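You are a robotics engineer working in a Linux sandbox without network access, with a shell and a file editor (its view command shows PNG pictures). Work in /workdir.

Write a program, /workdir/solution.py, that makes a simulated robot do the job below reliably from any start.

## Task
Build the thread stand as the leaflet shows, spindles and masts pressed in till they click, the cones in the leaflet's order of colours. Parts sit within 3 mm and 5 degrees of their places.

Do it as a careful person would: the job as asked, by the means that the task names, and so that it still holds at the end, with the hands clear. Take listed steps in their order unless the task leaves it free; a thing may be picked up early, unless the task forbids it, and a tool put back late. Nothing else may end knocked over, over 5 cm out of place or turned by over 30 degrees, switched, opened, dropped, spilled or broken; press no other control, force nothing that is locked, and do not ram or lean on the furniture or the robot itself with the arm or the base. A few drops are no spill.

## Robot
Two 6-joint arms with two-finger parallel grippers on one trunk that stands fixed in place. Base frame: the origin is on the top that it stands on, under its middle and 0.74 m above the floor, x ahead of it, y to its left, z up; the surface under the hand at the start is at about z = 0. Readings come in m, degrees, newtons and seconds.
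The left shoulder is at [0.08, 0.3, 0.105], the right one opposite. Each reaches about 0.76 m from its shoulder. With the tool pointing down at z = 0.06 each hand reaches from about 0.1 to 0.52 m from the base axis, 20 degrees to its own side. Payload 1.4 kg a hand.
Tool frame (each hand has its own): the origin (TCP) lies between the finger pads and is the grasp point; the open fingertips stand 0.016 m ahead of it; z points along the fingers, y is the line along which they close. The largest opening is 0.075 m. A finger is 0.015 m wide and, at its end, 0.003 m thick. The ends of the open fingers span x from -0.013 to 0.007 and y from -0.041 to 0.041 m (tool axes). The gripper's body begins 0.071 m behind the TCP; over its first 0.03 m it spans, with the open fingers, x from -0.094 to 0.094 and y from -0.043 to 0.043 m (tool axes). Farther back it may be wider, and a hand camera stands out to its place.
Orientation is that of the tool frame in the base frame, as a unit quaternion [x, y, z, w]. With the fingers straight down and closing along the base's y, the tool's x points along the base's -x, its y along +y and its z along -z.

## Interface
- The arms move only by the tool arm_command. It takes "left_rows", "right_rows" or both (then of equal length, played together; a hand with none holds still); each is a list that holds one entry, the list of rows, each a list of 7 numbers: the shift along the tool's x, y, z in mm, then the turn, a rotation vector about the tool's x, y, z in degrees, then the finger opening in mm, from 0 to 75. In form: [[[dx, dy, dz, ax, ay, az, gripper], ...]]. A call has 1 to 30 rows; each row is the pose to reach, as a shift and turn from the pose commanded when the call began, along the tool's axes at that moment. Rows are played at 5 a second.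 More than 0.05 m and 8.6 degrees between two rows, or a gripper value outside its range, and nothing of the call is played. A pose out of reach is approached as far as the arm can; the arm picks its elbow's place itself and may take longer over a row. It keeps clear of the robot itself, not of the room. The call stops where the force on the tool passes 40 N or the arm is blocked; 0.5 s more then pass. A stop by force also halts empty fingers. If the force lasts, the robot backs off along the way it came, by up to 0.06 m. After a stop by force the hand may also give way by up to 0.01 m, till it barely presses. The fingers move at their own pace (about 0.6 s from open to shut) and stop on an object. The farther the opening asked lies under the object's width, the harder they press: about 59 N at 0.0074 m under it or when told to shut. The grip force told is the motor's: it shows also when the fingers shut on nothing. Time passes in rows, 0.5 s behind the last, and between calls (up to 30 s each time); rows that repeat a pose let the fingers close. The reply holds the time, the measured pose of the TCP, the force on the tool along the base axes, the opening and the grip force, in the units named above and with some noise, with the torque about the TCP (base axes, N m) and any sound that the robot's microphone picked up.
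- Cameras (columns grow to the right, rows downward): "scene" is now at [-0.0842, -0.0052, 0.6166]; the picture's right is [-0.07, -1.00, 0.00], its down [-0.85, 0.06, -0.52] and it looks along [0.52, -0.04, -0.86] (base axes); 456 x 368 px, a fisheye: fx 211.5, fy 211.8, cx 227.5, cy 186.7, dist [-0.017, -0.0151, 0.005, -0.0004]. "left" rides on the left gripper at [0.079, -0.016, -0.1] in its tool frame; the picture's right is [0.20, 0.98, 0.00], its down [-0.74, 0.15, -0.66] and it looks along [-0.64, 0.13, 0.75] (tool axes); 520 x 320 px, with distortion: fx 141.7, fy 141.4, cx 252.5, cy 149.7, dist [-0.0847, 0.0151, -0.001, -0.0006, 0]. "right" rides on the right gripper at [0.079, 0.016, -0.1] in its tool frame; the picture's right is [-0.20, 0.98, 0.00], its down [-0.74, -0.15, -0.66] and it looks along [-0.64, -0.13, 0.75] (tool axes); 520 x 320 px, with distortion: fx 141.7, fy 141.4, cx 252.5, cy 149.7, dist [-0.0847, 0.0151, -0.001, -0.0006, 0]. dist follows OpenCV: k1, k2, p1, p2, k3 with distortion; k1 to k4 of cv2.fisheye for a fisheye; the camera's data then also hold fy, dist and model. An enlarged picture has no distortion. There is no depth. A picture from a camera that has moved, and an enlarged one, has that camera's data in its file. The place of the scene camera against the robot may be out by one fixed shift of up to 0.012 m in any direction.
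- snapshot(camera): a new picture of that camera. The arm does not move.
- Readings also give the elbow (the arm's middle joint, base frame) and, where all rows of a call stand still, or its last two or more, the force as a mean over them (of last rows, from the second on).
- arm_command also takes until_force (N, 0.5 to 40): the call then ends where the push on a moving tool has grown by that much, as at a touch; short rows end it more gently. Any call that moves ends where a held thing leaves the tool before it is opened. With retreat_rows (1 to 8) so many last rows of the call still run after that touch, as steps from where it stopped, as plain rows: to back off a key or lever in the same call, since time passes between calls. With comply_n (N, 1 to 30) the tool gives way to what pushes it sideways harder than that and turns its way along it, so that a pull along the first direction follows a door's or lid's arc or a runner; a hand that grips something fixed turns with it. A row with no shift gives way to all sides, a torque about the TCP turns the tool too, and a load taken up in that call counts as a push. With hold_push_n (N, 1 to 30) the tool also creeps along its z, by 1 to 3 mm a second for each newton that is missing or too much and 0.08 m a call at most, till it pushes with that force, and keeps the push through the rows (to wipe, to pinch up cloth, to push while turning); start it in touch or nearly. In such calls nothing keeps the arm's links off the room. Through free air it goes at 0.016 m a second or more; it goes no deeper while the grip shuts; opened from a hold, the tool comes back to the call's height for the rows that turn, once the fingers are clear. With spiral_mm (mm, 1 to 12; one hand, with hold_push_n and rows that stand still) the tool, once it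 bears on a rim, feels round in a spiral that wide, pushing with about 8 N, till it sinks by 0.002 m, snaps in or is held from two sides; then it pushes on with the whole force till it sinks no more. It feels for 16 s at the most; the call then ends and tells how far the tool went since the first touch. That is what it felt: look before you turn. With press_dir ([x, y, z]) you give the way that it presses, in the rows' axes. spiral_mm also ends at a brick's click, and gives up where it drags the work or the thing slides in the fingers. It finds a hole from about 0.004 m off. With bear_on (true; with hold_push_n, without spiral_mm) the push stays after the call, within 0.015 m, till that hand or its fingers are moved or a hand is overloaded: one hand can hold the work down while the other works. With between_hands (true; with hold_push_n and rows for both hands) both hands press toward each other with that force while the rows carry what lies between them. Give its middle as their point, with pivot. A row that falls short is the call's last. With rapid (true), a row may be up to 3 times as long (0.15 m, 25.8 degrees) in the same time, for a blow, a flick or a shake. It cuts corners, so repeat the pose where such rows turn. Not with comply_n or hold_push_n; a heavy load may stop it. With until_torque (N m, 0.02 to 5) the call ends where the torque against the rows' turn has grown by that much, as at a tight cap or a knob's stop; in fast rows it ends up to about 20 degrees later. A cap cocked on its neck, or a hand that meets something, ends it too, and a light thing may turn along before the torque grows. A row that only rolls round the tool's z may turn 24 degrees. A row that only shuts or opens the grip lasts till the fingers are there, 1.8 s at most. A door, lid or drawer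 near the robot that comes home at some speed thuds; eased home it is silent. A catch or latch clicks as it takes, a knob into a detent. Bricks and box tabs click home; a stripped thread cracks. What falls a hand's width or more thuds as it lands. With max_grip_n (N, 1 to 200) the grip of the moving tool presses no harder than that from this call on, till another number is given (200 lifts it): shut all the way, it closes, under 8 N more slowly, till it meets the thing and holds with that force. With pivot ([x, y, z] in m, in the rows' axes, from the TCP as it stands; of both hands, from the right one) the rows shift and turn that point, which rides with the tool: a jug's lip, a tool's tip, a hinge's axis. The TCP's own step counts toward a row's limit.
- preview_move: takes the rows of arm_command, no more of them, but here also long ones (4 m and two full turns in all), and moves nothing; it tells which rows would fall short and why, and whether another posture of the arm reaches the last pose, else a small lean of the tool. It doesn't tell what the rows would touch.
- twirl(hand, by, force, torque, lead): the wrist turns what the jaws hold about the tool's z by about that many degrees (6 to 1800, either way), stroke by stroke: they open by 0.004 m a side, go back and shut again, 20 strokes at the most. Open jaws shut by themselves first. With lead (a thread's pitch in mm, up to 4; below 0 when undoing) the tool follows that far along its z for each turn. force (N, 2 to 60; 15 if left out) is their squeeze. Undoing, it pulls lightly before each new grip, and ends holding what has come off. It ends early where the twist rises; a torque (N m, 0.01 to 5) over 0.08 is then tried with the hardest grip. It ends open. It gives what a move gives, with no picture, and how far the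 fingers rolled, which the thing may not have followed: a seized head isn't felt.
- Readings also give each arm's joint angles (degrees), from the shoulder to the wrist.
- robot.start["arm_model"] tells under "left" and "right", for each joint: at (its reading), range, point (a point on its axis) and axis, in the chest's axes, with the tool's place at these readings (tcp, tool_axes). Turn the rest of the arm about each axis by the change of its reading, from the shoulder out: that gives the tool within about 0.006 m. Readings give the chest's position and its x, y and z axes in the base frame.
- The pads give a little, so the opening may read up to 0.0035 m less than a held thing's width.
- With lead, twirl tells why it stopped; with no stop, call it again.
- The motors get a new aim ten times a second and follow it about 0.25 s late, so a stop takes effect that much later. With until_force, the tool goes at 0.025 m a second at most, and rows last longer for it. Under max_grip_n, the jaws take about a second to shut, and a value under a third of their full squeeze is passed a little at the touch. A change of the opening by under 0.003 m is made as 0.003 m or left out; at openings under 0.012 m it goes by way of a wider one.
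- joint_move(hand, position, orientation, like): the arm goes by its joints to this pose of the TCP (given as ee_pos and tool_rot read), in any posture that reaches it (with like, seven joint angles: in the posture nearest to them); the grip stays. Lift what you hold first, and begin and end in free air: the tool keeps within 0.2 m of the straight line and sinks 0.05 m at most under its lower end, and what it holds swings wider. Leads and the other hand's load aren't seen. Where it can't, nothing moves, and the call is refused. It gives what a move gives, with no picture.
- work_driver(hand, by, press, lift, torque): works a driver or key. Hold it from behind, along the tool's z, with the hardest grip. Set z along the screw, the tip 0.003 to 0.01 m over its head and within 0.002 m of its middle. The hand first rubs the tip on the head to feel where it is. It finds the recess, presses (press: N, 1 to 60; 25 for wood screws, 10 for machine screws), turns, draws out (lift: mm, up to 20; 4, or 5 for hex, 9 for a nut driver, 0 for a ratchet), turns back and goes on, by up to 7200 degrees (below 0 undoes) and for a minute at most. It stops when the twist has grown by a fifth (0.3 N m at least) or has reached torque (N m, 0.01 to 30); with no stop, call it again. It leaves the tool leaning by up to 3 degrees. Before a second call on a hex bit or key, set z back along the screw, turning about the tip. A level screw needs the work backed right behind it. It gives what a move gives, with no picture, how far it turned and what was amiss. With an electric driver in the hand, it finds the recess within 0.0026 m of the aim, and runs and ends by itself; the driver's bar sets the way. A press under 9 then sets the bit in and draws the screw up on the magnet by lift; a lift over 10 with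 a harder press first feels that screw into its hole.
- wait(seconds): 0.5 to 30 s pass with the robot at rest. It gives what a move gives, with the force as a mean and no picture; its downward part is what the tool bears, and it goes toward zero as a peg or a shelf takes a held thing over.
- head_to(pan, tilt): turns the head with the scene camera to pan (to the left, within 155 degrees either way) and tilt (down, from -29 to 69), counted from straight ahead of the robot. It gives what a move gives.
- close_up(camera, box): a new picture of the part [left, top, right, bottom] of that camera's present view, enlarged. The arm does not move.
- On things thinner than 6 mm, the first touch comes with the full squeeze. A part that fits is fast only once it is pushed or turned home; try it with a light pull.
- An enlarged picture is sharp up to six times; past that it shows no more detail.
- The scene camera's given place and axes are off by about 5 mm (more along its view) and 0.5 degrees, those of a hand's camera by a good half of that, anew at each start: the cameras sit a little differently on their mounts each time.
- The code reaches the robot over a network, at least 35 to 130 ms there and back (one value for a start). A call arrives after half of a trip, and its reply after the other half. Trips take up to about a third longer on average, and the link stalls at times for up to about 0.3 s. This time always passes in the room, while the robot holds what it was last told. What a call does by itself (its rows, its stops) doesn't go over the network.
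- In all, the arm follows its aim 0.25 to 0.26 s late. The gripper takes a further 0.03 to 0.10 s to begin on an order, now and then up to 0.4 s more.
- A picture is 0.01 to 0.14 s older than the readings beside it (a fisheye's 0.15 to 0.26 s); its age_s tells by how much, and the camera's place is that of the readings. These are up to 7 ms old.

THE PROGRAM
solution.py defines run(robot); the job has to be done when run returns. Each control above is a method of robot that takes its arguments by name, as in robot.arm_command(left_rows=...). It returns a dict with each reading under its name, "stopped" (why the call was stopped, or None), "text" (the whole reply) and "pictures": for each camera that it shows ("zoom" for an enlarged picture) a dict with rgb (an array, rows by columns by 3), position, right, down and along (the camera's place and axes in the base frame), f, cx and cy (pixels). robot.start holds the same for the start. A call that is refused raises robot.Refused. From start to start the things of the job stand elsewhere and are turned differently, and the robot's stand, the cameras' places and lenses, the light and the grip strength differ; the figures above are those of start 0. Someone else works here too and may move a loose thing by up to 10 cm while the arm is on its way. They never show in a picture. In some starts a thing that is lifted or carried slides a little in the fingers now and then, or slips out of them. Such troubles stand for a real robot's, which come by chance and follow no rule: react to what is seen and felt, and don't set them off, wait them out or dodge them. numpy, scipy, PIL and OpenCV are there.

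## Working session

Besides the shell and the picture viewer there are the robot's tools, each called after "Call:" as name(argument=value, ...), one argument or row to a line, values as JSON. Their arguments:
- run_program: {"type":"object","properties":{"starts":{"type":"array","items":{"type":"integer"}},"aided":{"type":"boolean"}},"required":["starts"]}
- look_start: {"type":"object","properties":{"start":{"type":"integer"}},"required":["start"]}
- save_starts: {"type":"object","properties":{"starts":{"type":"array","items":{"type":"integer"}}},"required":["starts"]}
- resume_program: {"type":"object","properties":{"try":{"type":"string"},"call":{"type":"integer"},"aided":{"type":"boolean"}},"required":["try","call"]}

Start 0 reads:
clock: 0.0
left_ee_pos: [0.3977, 0.2947, 0.1196]
left_tool_rot: [-0.001, 1.0, -0.005, -0.005]
left_force: [0.1, 0.4, 0.9]
left_moment: [0.01, -0.01, 0.03]
left_gripper_width: 0.0749
left_grip_force: 0.1
left_joint angles: [0.6, 25.3, 0.0, 75.0, 80.4, 89.4, 0.6]
left_elbow: [0.193, 0.299, 0.344]
right_ee_pos: [0.2118, -0.5097, 0.1188]
right_tool_rot: [0.001, 1.0, 0.003, -0.002]
right_force: [-0.2, -0.2, 0.0]
right_moment: [0.01, 0.04, 0.02]
right_gripper_width: 0.0749
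right_grip_force: 0.1
right_joint angles: [-47.0, 3.5, 0.0, 102.5, 74.4, 90.0, -46.9]
right_elbow: [0.0851, -0.326, 0.369]
chest position: [-0.0, 0.0002, 0.1051]
chest axes: [[1.0, 0.0, 0.0], [0.0, 1.0, 0.0], [0.0, 0.0, 1.0]]
head pan, tilt: [-4.0, 58.8]
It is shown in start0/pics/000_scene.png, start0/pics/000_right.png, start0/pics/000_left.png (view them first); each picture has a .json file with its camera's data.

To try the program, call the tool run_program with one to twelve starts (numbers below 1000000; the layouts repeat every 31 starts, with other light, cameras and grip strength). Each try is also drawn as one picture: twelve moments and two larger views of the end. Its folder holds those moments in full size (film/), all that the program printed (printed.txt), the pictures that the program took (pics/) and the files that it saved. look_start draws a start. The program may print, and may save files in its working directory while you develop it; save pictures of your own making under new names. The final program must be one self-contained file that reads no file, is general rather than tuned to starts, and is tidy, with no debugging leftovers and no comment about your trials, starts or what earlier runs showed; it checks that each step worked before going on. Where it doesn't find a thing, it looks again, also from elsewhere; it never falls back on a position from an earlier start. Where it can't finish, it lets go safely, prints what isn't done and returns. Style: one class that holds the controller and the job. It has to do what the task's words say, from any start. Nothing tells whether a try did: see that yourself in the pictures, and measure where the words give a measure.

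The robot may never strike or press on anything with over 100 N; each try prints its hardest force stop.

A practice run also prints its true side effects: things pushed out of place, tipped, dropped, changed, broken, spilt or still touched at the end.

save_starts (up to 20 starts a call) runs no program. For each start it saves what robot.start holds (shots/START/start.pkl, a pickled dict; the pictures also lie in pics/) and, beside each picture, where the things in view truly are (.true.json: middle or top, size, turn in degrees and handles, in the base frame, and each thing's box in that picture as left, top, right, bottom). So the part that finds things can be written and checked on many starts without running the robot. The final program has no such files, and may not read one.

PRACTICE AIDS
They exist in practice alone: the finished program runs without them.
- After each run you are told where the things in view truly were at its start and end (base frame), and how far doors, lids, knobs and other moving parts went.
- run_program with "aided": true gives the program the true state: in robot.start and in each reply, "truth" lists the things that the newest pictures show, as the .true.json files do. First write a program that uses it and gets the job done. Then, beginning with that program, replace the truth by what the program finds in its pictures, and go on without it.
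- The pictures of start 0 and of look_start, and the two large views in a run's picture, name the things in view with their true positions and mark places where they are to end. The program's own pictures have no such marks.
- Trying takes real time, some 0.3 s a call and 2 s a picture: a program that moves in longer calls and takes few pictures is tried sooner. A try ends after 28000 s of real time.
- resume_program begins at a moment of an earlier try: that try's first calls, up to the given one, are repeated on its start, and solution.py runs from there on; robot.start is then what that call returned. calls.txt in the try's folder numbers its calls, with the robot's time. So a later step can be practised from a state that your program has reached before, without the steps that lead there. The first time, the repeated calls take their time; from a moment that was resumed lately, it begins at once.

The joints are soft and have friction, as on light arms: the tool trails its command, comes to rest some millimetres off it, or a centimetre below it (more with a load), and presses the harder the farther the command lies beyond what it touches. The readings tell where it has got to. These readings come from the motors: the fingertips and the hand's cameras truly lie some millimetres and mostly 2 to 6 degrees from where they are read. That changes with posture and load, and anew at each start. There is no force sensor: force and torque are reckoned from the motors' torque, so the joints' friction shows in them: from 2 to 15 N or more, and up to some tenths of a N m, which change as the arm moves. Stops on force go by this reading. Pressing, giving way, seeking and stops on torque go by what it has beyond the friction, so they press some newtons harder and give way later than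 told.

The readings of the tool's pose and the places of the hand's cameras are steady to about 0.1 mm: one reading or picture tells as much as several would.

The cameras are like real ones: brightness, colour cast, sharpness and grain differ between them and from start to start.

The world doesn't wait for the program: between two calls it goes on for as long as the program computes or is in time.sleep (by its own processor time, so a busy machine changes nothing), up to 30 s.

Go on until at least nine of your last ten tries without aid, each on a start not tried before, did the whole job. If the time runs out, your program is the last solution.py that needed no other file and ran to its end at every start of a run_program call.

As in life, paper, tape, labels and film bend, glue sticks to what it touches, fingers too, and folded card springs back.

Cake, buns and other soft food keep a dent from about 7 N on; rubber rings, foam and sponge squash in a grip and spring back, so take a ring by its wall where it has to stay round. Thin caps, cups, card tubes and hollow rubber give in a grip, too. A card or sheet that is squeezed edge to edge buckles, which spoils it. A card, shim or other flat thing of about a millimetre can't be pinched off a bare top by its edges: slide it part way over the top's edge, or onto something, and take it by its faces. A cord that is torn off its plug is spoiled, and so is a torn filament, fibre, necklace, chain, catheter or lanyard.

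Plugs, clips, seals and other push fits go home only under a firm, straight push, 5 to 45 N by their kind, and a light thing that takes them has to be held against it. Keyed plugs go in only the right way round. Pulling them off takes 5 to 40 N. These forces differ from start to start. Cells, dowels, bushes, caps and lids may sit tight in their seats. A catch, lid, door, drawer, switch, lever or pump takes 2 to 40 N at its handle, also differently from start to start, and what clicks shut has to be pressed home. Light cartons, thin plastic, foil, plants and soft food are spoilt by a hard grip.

```bash
cd /workdir; ls -laR . | head -50; cat start0/pics/*.json; nproc; free -g; python3 -c "import cv2, scipy, numpy; print(cv2.__version__, scipy.__version__, numpy.__version__)"; pip list 2>/dev/null
```

```text
.:
total 16
drwxr-xr-x  4 agent agent 4096 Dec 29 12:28 .
drwxr-xr-x 22 root  root  4096 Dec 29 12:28 ..
drwxr-xr-x  2 agent agent 4096 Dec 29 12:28 pics
drwxr-xr-x  3 agent agent 4096 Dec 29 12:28 start0

./pics:
total 8
drwxr-xr-x 2 agent agent 4096 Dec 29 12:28 .
drwxr-xr-x 4 agent agent 4096 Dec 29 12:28 ..

./start0:
total 12
drwxr-xr-x 3 agent agent 4096 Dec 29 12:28 .
drwxr-xr-x 4 agent agent 4096 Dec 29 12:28 ..
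drwxr-xr-x 2 agent agent 4096 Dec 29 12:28 pics

./start0/pics:
total 824
drwxr-xr-x 2 agent agent   4096 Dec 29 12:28 .
drwxr-xr-x 3 agent agent   4096 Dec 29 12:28 ..
-rw-r--r-- 1 agent agent    275 Jan  1  1970 000_left.json
-rw-r--r-- 1 agent agent 258153 Jan  1  1970 000_left.png
-rw-r--r-- 1 agent agent    279 Jan  1  1970 000_right.json
-rw-r--r-- 1 agent agent 286905 Jan  1  1970 000_right.png
-rw-r--r-- 1 agent agent    276 Jan  1  1970 000_scene.json
-rw-r--r-- 1 agent agent 268674 Jan  1  1970 000_scene.png
{"position": [0.3194, 0.279, 0.2213], "right": [-0.2053, 0.9787, -0.0062], "down": [0.7455, 0.1606, 0.6468], "along": [0.634, 0.1282, -0.7626], "f": 141.7, "cx": 252.5, "cy": 149.7, "fy": 141.4, "dist": [-0.0847, 0.0151, -0.001, -0.0006, 0], "model": "radial", "age_s": 0.04}{"position": [0.1337, -0.4939, 0.2194], "right": [0.2031, 0.9792, 0.0044], "down": [0.7414, -0.1567, 0.6525], "along": [0.6396, -0.1293, -0.7578], "f": 141.7, "cx": 252.5, "cy": 149.7, "fy": 141.4, "dist": [-0.0847, 0.0151, -0.001, -0.0006, 0], "model": "radial", "age_s": 0.015}{"position": [-0.0842, -0.0052, 0.6166], "right": [-0.0694, -0.9976, 0.0], "down": [-0.8537, 0.0594, -0.5173], "along": [0.516, -0.0359, -0.8558], "f": 211.5, "cx": 227.5, "cy": 186.7, "fy": 211.8, "dist": [-0.017, -0.0151, 0.005, -0.0004], "model": "fisheye", "age_s": 0.222}2
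               total        used        free      shared  buff/cache   available
Mem:               3           0           3           0           0           3
Swap:              0           0           0
4.12.0 1.16.1 2.3.5
```

View /workdir/start0/pics/000_scene.png

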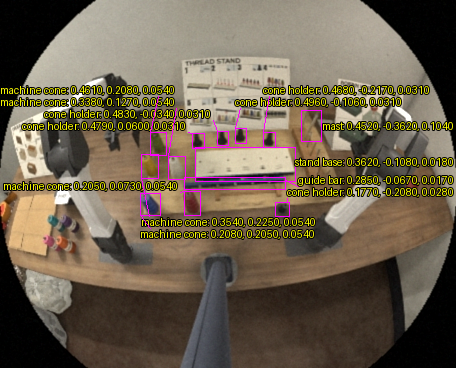

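View /workdir/start0/pics/000_left.png

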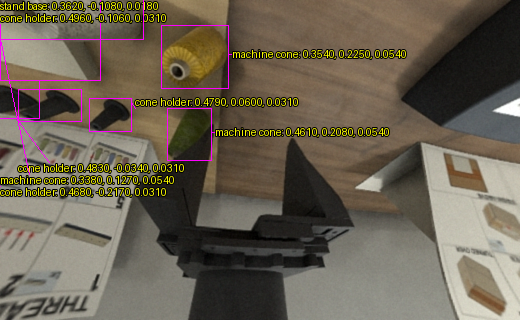

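View /workdir/start0/pics/000_right.png

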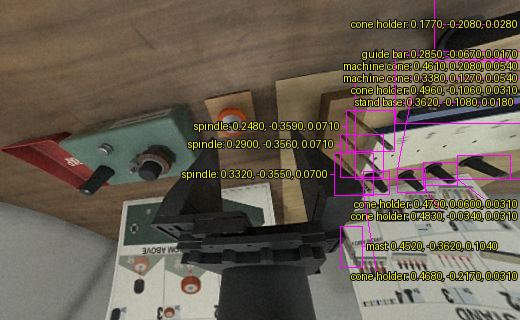

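Call:
save_starts(
  starts=[0,1,2,3,4,5,6,7,8,9,10,11,12,13,14,15,16,17,18,19],
)

```text
shots/0: start.pkl, pics/000_scene.true.json, pics/000_right.true.json, pics/000_left.true.json
shots/1: start.pkl, pics/000_scene.true.json, pics/000_right.true.json, pics/000_left.true.json
shots/2: start.pkl, pics/000_scene.true.json, pics/000_right.true.json, pics/000_left.true.json
shots/3: start.pkl, pics/000_scene.true.json, pics/000_right.true.json, pics/000_left.true.json
shots/4: start.pkl, pics/000_scene.true.json, pics/000_right.true.json, pics/000_left.true.json
start 5: the simulator could not run this start; take another
shots/6: start.pkl, pics/000_scene.true.json, pics/000_right.true.json, pics/000_left.true.json
shots/7: start.pkl, pics/000_scene.true.json, pics/000_right.true.json, pics/000_left.true.json
shots/8: start.pkl, pics/000_scene.true.json, pics/000_right.true.json, pics/000_left.true.json
shots/9: start.pkl, pics/000_scene.true.json, pics/000_right.true.json, pics/000_left.true.json
shots/10: start.pkl, pics/000_scene.true.json, pics/000_right.true.json, pics/000_left.true.json
shots/11: start.pkl, pics/000_scene.true.json, pics/000_right.true.json, pics/000_left.true.json
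shots/12: start.pkl, pics/000_scene.true.json, pics/000_right.true.json, pics/000_left.true.json
shots/13: start.pkl, pics/000_scene.true.json, pics/000_right.true.json, pics/000_left.true.json
shots/14: start.pkl, pics/000_scene.true.json, pics/000_right.true.json, pics/000_left.true.json
shots/15: start.pkl, pics/000_scene.true.json, pics/000_right.true.json, pics/000_left.true.json
shots/16: start.pkl, pics/000_scene.true.json, pics/000_right.true.json, pics/000_left.true.json
shots/17: start.pkl, pics/000_scene.true.json, pics/000_right.true.json, pics/000_left.true.json
shots/18: start.pkl, pics/000_scene.true.json, pics/000_right.true.json, pics/000_left.true.json
shots/19: start.pkl, pics/000_scene.true.json, pics/000_right.true.json, pics/000_left.true.json
```

```bash
cd /workdir; cat > solution.py <<'EOF'
import numpy as np, pickle
def run(robot):
    print({k:v for k,v in robot.start.items() if k!='pictures'})
    r=robot.close_up(camera='scene', box=[170,50,300,140])
    print(r['text'])
    print({k:(v if k!='rgb' else v.shape) for k,v in r['pictures']['zoom'].items()})
    r=robot.close_up(camera='scene', box=[175,55,240,100])
    r=robot.close_up(camera='scene', box=[230,55,295,100])
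    r=robot.close_up(camera='scene', box=[175,90,240,135])
    r=robot.close_up(camera='scene', box=[230,90,295,135])
    r=robot.close_up(camera='scene', box=[130,100,350,240])
    r=robot.close_up(camera='scene', box=[180,120,310,210])
    r=robot.close_up(camera='scene', box=[270,100,370,200])
    print([m for m in dir(robot)])
EOF
```

```text
(no output)
```

Call:
run_program(
  starts=[0],
  aided=true,
)

```text
start 0: the program ran to its end; ended at 0 s after 8 calls; force stops 0; side effects: none; picture: runs/002_start0/film.png
truly, at the start (base frame, m): stand base middle [0.362, -0.108, 0.018], turned -90.0 degrees; cone holder middle [0.479, 0.06, 0.031], turned 14.0 degrees; machine cone middle [0.205, 0.073, 0.054], turned 69.0 degrees; cone holder middle [0.483, -0.034, 0.031], turned 0.0 degrees; machine cone middle [0.354, 0.225, 0.054], turned 32.0 degrees; cone holder middle [0.177, -0.208, 0.028], turned -135.0 degrees; machine cone middle [0.208, 0.205, 0.054], turned 154.0 degrees; cone holder middle [0.496, -0.106, 0.031], turned 115.0 degrees; machine cone middle [0.338, 0.127, 0.054], turned 150.0 degrees; cone holder middle [0.468, -0.217, 0.031], turned -156.0 degrees; machine cone middle [0.461, 0.208, 0.054], turned 71.0 degrees; guide bar middle [0.285, -0.067, 0.017], turned -90.0 degrees; spindle middle [0.248, -0.359, 0.071], turned 0.0 degrees; spindle middle [0.29, -0.356, 0.071], turned 0.0 degrees; spindle middle [0.332, -0.355, 0.07], turned -1.0 degrees; mast middle [0.452, -0.362, 0.104], turned 0.0 degrees
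truly, at the end (base frame, m): stand base middle [0.362, -0.108, 0.018], turned -90.0 degrees; cone holder middle [0.479, 0.06, 0.031], turned 14.0 degrees; machine cone middle [0.205, 0.073, 0.054], turned 69.0 degrees; cone holder middle [0.483, -0.034, 0.031], turned 0.0 degrees; machine cone middle [0.354, 0.225, 0.054], turned 32.0 degrees; cone holder middle [0.177, -0.208, 0.028], turned -135.0 degrees; machine cone middle [0.208, 0.205, 0.054], turned 154.0 degrees; cone holder middle [0.496, -0.106, 0.031], turned 115.0 degrees; machine cone middle [0.338, 0.127, 0.054], turned 150.0 degrees; cone holder middle [0.468, -0.217, 0.031], turned -156.0 degrees; machine cone middle [0.461, 0.208, 0.054], turned 71.0 degrees; guide bar middle [0.285, -0.067, 0.017], turned -90.0 degrees; spindle middle [0.248, -0.359, 0.071], turned 0.0 degrees; spindle middle [0.29, -0.356, 0.071], turned 0.0 degrees; spindle middle [0.332, -0.355, 0.07], turned -1.0 degrees; spindle middle [0.37, -0.354, 0.07], turned 16.0 degrees
'foot_top_z': [0.02, 0.121]}, {'name': 'spindle', 'centre': [0.332, -0.355, 0.07], 'size': [0.006, 0.006, 0.101], 'yaw': -1.0, 'tilt': 5, 'foot_top_z': [0.02, 0.121]}, {'name': 'mast', 'centre': [0.452, -0.362, 0.104], 'size': [0.011, 0.011, 0.168], 'yaw': 0.0, 'tilt': 6, 'foot_top_z': [0.02, 0.188]}], 'arm_model': {'left': {'at': [0.57, 25.27, 0.01, 74.99, 80.38, 89.43, 0.64], 'range': [[-148.0, 173.0], [-88.0, 118.0], [0.0, 0.0], [2.0, 175.0], [-88.0, 88.0], [2.0, 178.0], [-118.0, 118.0]], 'point': [[0.06, 0.3, -0.0409], [0.08, 0.2998, 0.0], [0.08, 0.2998, 0.0], [0.1927, 0.2987, 0.2388], [0.4445, 0.2961, 0.2542], [0.4831, 0.2958, 0.1798], [0.4432, 0.2958, 0.1449]], 'axis': [[0.0, 0.0, -1.0], [0.01, 1.0, 0.0], [0.0, 0.0, 0.0], [0.01, 1.0, 0.0], [0.01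, 1.0, 0.0], [0.9999, -0.01, -0.0111], [0.0112, 0.0099, 0.9999]], 'slides': [False, False, False, False, False, False, False], 'tcp': [0.3978, 0.2945, 0.0144], 'tool_axes': [[-0.9999, -0.0012, 0.0112], [-0.0013, 1.0, -0.0099], [-0.0112, -0.0099, -0.9999]]}, 'right': {'at': [-46.98, 3.53, 0.0, 102.45, 74.38, 90.0, -46.92], 'range': [[-148.0, 173.0], [-88.0, 118.0], [0.0, 0.0], [2.0, 175.0], [-88.0, 88.0], [2.0, 178.0], [-118.0, 118.0]], 'point': [[0.06, -0.3, -0.0409], [0.0737, -0.3146, 0.0], [0.0737, -0.3146, 0.0], [0.0848, -0.3265, 0.2635], [0.2567, -0.5108, 0.2538], [0.2833, -0.5393, 0.1795], [0.2562, -0.5103, 0.1445]], 'axis': [[0.0, 0.0, 1.0], [0.7311, 0.6823, 0.0], [0.0, 0.0, 0.0], [0.7311, 0.6823, 0.0], [0.7311, 0.6823, 0.0], [-0.6822, 0.7311, 0.0062], [-0.0043, 0.0045, -1.0]], 'slides': [False, False, False, False, False, False, False], 'tcp': [0.2117, -0.5096, 0.0137], 'tool_axes': [[-1.0, 0.001, 0.0043], [0.001, 1.0, 0.0045], [-0.0043, 0.0045, -1.0]]}}}
2.83 times; it has an f, cx and cy of its own
{'position': array([-0.0842, -0.0052,  0.6166]), 'right': array([-0.0694, -0.9976,  0.    ]), 'down': array([-0.8537,  0.0594, -0.5173]), 'along': array([ 0.516 , -0.0359, -0.8558]), 'f': 598.9, 'cx': 199.0, 'cy': 536.9, 'age_s': 0.249, 'rgb': (456, 456, 3)}
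['Refused', '__class__', '__delattr__', '__dict__', '__dir__', '__doc__', '__eq__', '__firstlineno__', '__format__', '__ge__', '__getattr__', '__getattribute__', '__getstate__', '__gt__', '__hash__', '__init__', '__init_subclass__', '__le__', '__lt__', '__module__', '__ne__', '__new__', '__reduce__', '__reduce_ex__', '__repr__', '__setattr__', '__sizeof__', '__static_attributes__', '__str__', '__subclasshook__', '__weakref__', '_answer', '_n', 'start']
```

```bash
cd /workdir; ls -R runs/002_start0; cat runs/002_start0/printed.txt | head -c 6000; echo; cat runs/002_start0/calls.txt; cat shots/0/pics/000_scene.true.json
```

```text
runs/002_start0:
calls.txt
film
film.png
pics
printed.txt
solution.py

runs/002_start0/film:
00_0s.png
01_0s.png
02_0s.png
03_0s.png
04_0s.png
05_0s.png
06_0s.png
07_0s.png
08_0s.png
09_0s.png
10_0s.png
11_0s.png

runs/002_start0/pics:
000_left.json
000_left.png
000_right.json
000_right.png
000_scene.json
000_scene.png
001_zoom.json
001_zoom.png
002_zoom.json
002_zoom.png
003_zoom.json
003_zoom.png
004_zoom.json
004_zoom.png
005_zoom.json
005_zoom.png
006_zoom.json
006_zoom.png
007_zoom.json
007_zoom.png
008_zoom.json
008_zoom.png
{'stopped': None, 'text': 'clock: 0.0\nleft_ee_pos: [0.3977, 0.2947, 0.1196]\nleft_tool_rot: [-0.001, 1.0, -0.005, -0.005]\nleft_force: [0.1, 0.4, 0.9]\nleft_moment: [0.01, -0.01, 0.03]\nleft_gripper_width: 0.0749\nleft_grip_force: 0.1\nleft_joint angles: [0.6, 25.3, 0.0, 75.0, 80.4, 89.4, 0.6]\nleft_elbow: [0.193, 0.299, 0.344]\nright_ee_pos: [0.2118, -0.5097, 0.1188]\nright_tool_rot: [0.001, 1.0, 0.003, -0.002]\nright_force: [-0.2, -0.2, 0.0]\nright_moment: [0.01, 0.04, 0.02]\nright_gripper_width: 0.0749\nright_grip_force: 0.1\nright_joint angles: [-47.0, 3.5, 0.0, 102.5, 74.4, 90.0, -46.9]\nright_elbow: [0.0851,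 -0.326, 0.369]\nchest position: [-0.0, 0.0002, 0.1051]\nchest axes: [[1.0, 0.0, 0.0], [0.0, 1.0, 0.0], [0.0, 0.0, 1.0]]\nhead pan, tilt: [-4.0, 58.8]', 'clock': 0.0, 'left_ee_pos': [0.3977, 0.2947, 0.1196], 'left_tool_rot': [-0.001, 1.0, -0.005, -0.005], 'left_force': [0.1, 0.4, 0.9], 'left_moment': [0.01, -0.01, 0.03], 'left_gripper_width': 0.0749, 'left_grip_force': 0.1, 'left_joint angles': [0.6, 25.3, 0.0, 75.0, 80.4, 89.4, 0.6], 'left_elbow': [0.193, 0.299, 0.344], 'right_ee_pos': [0.2118, -0.5097, 0.1188], 'right_tool_rot': [0.001, 1.0, 0.003, -0.002], 'right_force': [-0.2, -0.2, 0.0], 'right_moment': [0.01, 0.04, 0.02], 'right_gripper_width': 0.0749, 'right_grip_force': 0.1, 'right_joint angles': [-47.0, 3.5, 0.0, 102.5, 74.4, 90.0, -46.9], 'right_elbow': [0.0851, -0.326, 0.369], 'chest position': [-0.0, 0.0002, 0.1051], 'chest axes': [[1.0, 0.0, 0.0], [0.0, 1.0, 0.0], [0.0, 0.0, 1.0]], 'head pan, tilt': [-4.0, 58.8], 'truth': [{'name': 'stand base', 'centre': [0.362, -0.108, 0.018], 'size': [0.34, 0.113, 0.024], 'yaw': -90.0, 'tilt': 0, 'foot_top_z': [0.006, 0.03]}, {'name': 'cone holder', 'centre': [0.479, 0.06, 0.031], 'size': [0.042, 0.042, 0.05], 'yaw': 14.0, 'tilt': 0, 'foot_top_z': [0.006, 0.056]}, {'name': 'machine cone', 'centre': [0.205, 0.073, 0.054], 'size': [0.046, 0.044, 0.095], 'yaw': 69.0, 'tilt': 0, 'foot_top_z': [0.006, 0.101]}, {'name': 'cone holder', 'centre': [0.483, -0.034, 0.031], 'size': [0.042, 0.042, 0.05], 'yaw': 0.0, 'tilt': 0, 'foot_top_z': [0.006, 0.056]}, {'name': 'machine cone', 'centre': [0.354, 0.225, 0.054], 'size': [0.046, 0.044, 0.095], 'yaw': 32.0, 'tilt': 0, 'foot_top_z': [0.006, 0.101]}, {'name': 'cone holder', 'centre': [0.177, -0.208, 0.028], 'size': [0.042, 0.042, 0.05], 'yaw': -135.0, 'tilt': 10, 'foot_top_z': [-0.002,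 0.058]}, {'name': 'machine cone', 'centre': [0.208, 0.205, 0.054], 'size': [0.046, 0.044, 0.095], 'yaw': 154.0, 'tilt': 0, 'foot_top_z': [0.006, 0.101]}, {'name': 'cone holder', 'centre': [0.496, -0.106, 0.031], 'size': [0.042, 0.042, 0.05], 'yaw': 115.0, 'tilt': 0, 'foot_top_z': [0.006, 0.056]}, {'name': 'machine cone', 'centre': [0.338, 0.127, 0.054], 'size': [0.046, 0.044, 0.095], 'yaw': 150.0, 'tilt': 0, 'foot_top_z': [0.006, 0.101]}, {'name': 'cone holder', 'centre': [0.468, -0.217, 0.031], 'size': [0.042, 0.042, 0.05], 'yaw': -156.0, 'tilt': 0, 'foot_top_z': [0.006, 0.056]}, {'name': 'machine cone', 'centre': [0.461, 0.208, 0.054], 'size': [0.046, 0.044, 0.095], 'yaw': 71.0, 'tilt': 0, 'foot_top_z': [0.006, 0.101]}, {'name': 'guide bar', 'centre': [0.285, -0.067, 0.017], 'size': [0.336, 0.022, 0.012], 'yaw': -90.0, 'tilt': 90, 'foot_top_z': [0.006, 0.028]}, {'name': 'spindle', 'centre': [0.248, -0.359, 0.071], 'size': [0.006, 0.006, 0.101], 'yaw': 0.0, 'tilt': 0, 'foot_top_z': [0.02, 0.121]}, {'name': 'spindle', 'centre': [0.29, -0.356, 0.071], 'size': [0.006, 0.006, 0.101], 'yaw': 0.0, 'tilt': 4, 'foot_top_z': [0.02, 0.121]}, {'name': 'spindle', 'centre': [0.332, -0.355, 0.07], 'size': [0.006, 0.006, 0.101], 'yaw': -1.0, 'tilt': 5, 'foot_top_z': [0.02, 0.121]}, {'name': 'mast', 'centre': [0.452, -0.362, 0.104], 'size': [0.011, 0.011, 0.168], 'yaw': 0.0, 'tilt': 6, 'foot_top_z': [0.02, 0.188]}], 'arm_model': {'left': {'at': [0.57, 25.27, 0.01, 74.99, 80.38, 89.43, 0.64], 'range': [[-148.0, 173.0], [-88.0, 118.0], [0.0, 0.0], [2.0, 175.0], [-88.0, 88.0], [2.0, 178.0], [-118.0, 118.0]], 'point': [[0.06, 0.3, -0.0409], [0.08, 0.2998, 0.0], [0.08, 0.2998, 0.0], [0.1927, 0.2987, 0.2388], [0.4445, 0.2961, 0.2542], [0.4831, 0.2958, 0.1798], [0.4432, 0.2958, 0.1449]], 'axis':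 [[0.0, 0.0, -1.0], [0.01, 1.0, 0.0], [0.0, 0.0, 0.0], [0.01, 1.0, 0.0], [0.01, 1.0, 0.0], [0.9999, -0.01, -0.0111], [0.0112, 0.0099, 0.9999]], 'slides': [False, False, False, False, False, False, False], 'tcp': [0.3978, 0.2945, 0.0144], 'tool_axes': [[-0.9999, -0.0012, 0.0112], [-0.0013, 1.0, -0.0099], [-0.0112, -0.0099, -0.9999]]}, 'right': {'at': [-46.98, 3.53, 0.0, 102.45, 74.38, 90.0, -46.92], 'range': [[-148.0, 173.0], [-88.0, 118.0], [0.0, 0.0], [2.0, 175.0], [-88.0, 88.0], [2.0, 178.0], [-118.0, 118.0]], 'point': [[0.06, -0.3, -0.0409], [0.0737, -0.3146, 0.0], [0.0737, -0.3146, 0.0], [0.0848, -0.3265, 0.2635], [0.2567, -0.5108, 0.2538], [0.2833, -0.5393, 0.1795], [0.2562, -0.5103, 0.1445]], 'axis': [[0.0, 0.0, 1.0], [0.7311, 0.6823, 0.0], [0.0, 0.0, 0.0], [0.7311, 0.6823, 0.0], [0.7311, 0.6823, 0.0], [-0.6822, 0.7311, 0.0062], [-0.0043, 0.0045, -1.0]], 'slides': [False, False, False, False, False, False, False], 'tcp': [0.2117, -0.5096, 0.0137], 'tool_axes': [[-1.0, 0.001, 0.0043], [0.001, 1.0, 0.0045], [-0.0043, 0.0045, -1.0]]}}}
2.83 times; it has an f, cx and cy of its own
{'position': array([-0.0842, -0.0052,  0.6166]), 'right': array([-0.0694, -0.9976,  0.    ]), 'down': array([-0.8537,  0.0594, -0.5173]), 'along': array([ 0.516 , -0.0359, -0.8558]), 'f': 598.9, 'cx': 199.0, 'cy': 536.9, 'age_s': 0.249, 'rgb': (456, 456, 3)}
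['Refused', '__class__', '__delattr__', '__dict__', '__dir__', '__doc__', '__eq__', '__firstlineno__', '__format__', '__ge__', '__getattr__', '__getattribute__', '__getstate__', '__gt__', '__hash__', '__init__', '__init_subclass__', '__le__', '__lt__', '__module__', '__ne__', '__new__', '__reduce__', '__reduce_ex__', '__repr__', '__setattr__', '__sizeof__', '__static_attributes__', '__str__', '__subclasshook__
1 0.1 s close_up
2 0.1 s close_up
3 0.2 s close_up
4 0.2 s close_up
5 0.3 s close_up
6 0.4 s close_up
7 0.4 s close_up
8 0.5 s close_up
{"time_s": 0.0, "things": [{"name": "stand base", "centre": [0.362, -0.108, 0.018], "size": [0.34, 0.113, 0.024], "yaw": -90.0, "tilt": 0, "foot_top_z": [0.006, 0.03], "box": [195, 147, 295, 181]}, {"name": "cone holder", "centre": [0.479, 0.06, 0.031], "size": [0.042, 0.042, 0.05], "yaw": 14.0, "tilt": 0, "foot_top_z": [0.006, 0.056], "box": [192, 133, 204, 148]}, {"name": "machine cone", "centre": [0.205, 0.073, 0.054], "size": [0.046, 0.044, 0.095], "yaw": 69.0, "tilt": 0, "foot_top_z": [0.006, 0.101], "box": [184, 191, 200, 215]}, {"name": "cone holder", "centre": [0.483, -0.034, 0.031], "size": [0.042, 0.042, 0.05], "yaw": 0.0, "tilt": 0, "foot_top_z": [0.006, 0.056], "box": [217, 131, 228, 145]}, {"name": "machine cone", "centre": [0.354, 0.225, 0.054], "size": [0.046, 0.044, 0.095], "yaw": 32.0, "tilt": 0, "foot_top_z": [0.006, 0.101], "box": [141, 154, 158, 178]}, {"name": "cone holder", "centre": [0.177, -0.208, 0.028], "size": [0.042, 0.042, 0.05], "yaw": -135.0, "tilt": 10, "foot_top_z": [-0.002, 0.058], "box": [275, 202, 289, 216]}, {"name": "machine cone", "centre": [0.208, 0.205, 0.054], "size": [0.046, 0.044, 0.095], "yaw": 154.0, "tilt": 0, "foot_top_z": [0.006, 0.101], "box": [140, 193, 160, 215]}, {"name": "cone holder",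 "centre": [0.496, -0.106, 0.031], "size": [0.042, 0.042, 0.05], "yaw": 115.0, "tilt": 0, "foot_top_z": [0.006, 0.056], "box": [235, 128, 246, 143]}, {"name": "machine cone", "centre": [0.338, 0.127, 0.054], "size": [0.046, 0.044, 0.095], "yaw": 150.0, "tilt": 0, "foot_top_z": [0.006, 0.101], "box": [168, 156, 185, 179]}, {"name": "cone holder", "centre": [0.468, -0.217, 0.031], "size": [0.042, 0.042, 0.05], "yaw": -156.0, "tilt": 0, "foot_top_z": [0.006, 0.056], "box": [263, 132, 275, 147]}, {"name": "machine cone", "centre": [0.461, 0.208, 0.054], "size": [0.046, 0.044, 0.095], "yaw": 71.0, "tilt": 0, "foot_top_z": [0.006, 0.101], "box": [150, 132, 166, 155]}, {"name": "guide bar", "centre": [0.285, -0.067, 0.017], "size": [0.336, 0.022, 0.012], "yaw": -90.0, "tilt": 90, "foot_top_z": [0.006, 0.028], "box": [184, 177, 285, 189]}, {"name": "spindle", "centre": [0.248, -0.359, 0.071], "size": [0.006, 0.006, 0.101], "yaw": 0.0, "tilt": 0, "foot_top_z": [0.02, 0.121]}, {"name": "spindle", "centre": [0.29, -0.356, 0.071], "size": [0.006, 0.006, 0.101], "yaw": 0.0, "tilt": 4, "foot_top_z": [0.02, 0.121]}, {"name": "spindle", "centre": [0.332, -0.355, 0.07], "size": [0.006, 0.006, 0.101], "yaw": -1.0, "tilt": 5, "foot_top_z": [0.02, 0.121]}, {"name": "mast", "centre": [0.452, -0.362, 0.104], "size": [0.011, 0.011, 0.168], "yaw": 0.0, "tilt": 6, "foot_top_z": [0.02, 0.188], "box": [301, 110, 321, 141]}]}
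```

View /workdir/runs/002_start0/film.png

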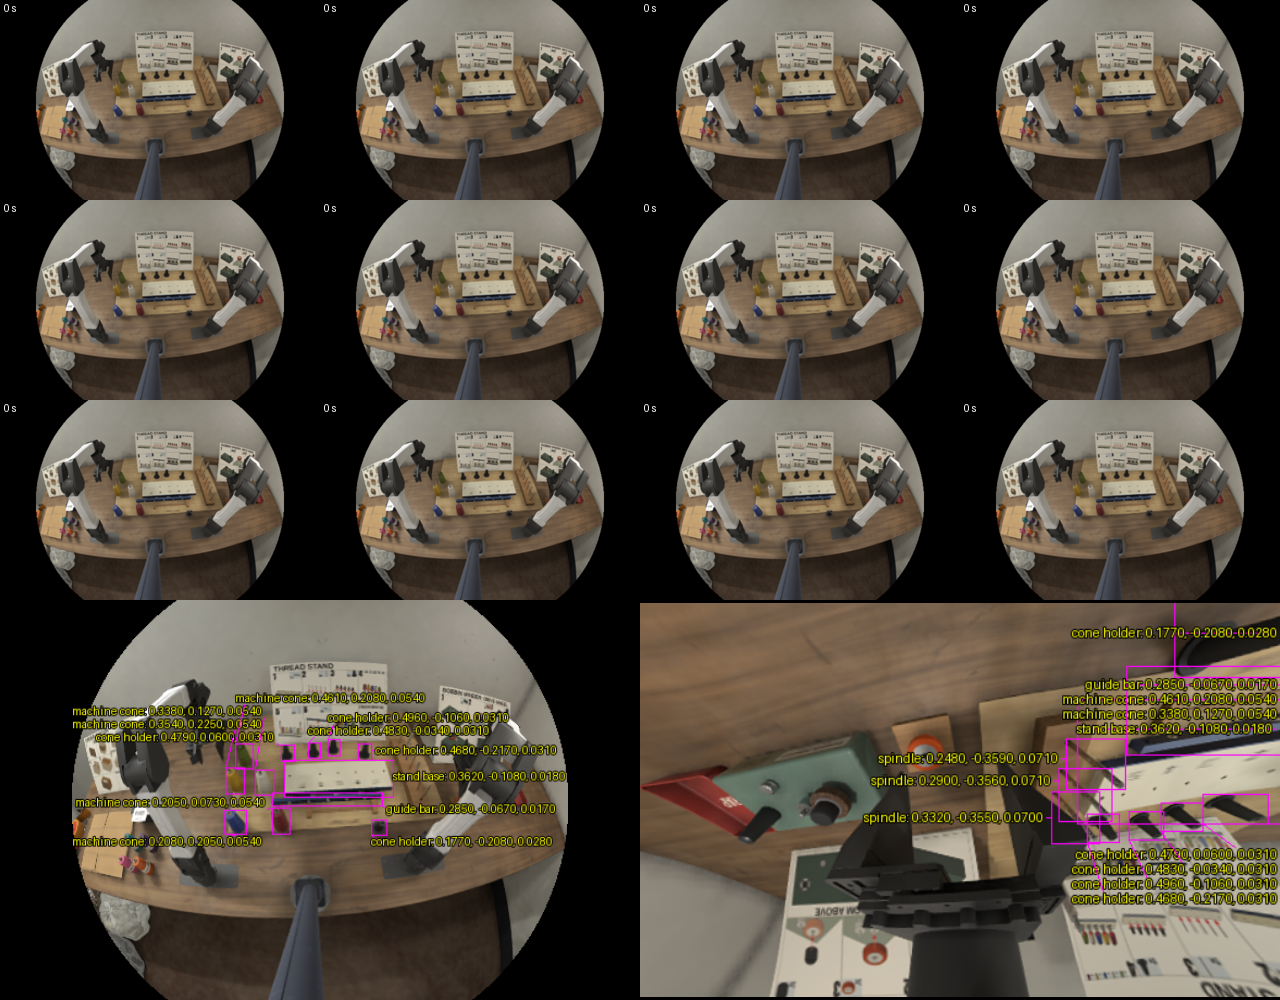

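```bash
cd /workdir; mkdir -p view; cat > mont.py <<'EOF'
import sys, cv2, numpy as np
def mont(files, out, cols=2, scale=1.0, label=True):
    ims=[cv2.imread(f) if isinstance(f,str) else f for f in files]
    ims=[cv2.resize(i,None,fx=scale,fy=scale,interpolation=cv2.INTER_CUBIC if scale>1 else cv2.INTER_AREA) for i in ims]
    h=max(i.shape[0] for i in ims); w=max(i.shape[1] for i in ims)
    rows=(len(ims)+cols-1)//cols
    M=np.zeros((rows*h,cols*w,3),np.uint8)
    for k,i in enumerate(ims):
        r,c=divmod(k,cols)
        M[r*h:r*h+i.shape[0],c*w:c*w+i.shape[1]]=i
        if label and isinstance(files[k],str):
            cv2.putText(M,files[k].split('/')[-1][:-4],(c*w+3,r*h+12),cv2.FONT_HERSHEY_SIMPLEX,0.4,(0,255,255),1)
    cv2.imwrite(out,M)
if __name__=='__main__':
    mont(sys.argv[4:],sys.argv[1],int(sys.argv[2]),float(sys.argv[3]))
EOF
python3 mont.py view/a.png 1 2.2 runs/002_start0/pics/001_zoom.png; python3 mont.py view/b.png 2 1.5 runs/002_start0/pics/00[2-5]_zoom.png;  python3 mont.py view/c.png 2 1.6 runs/002_start0/pics/00[6-8]_zoom.png
```

```text
(no output)
```

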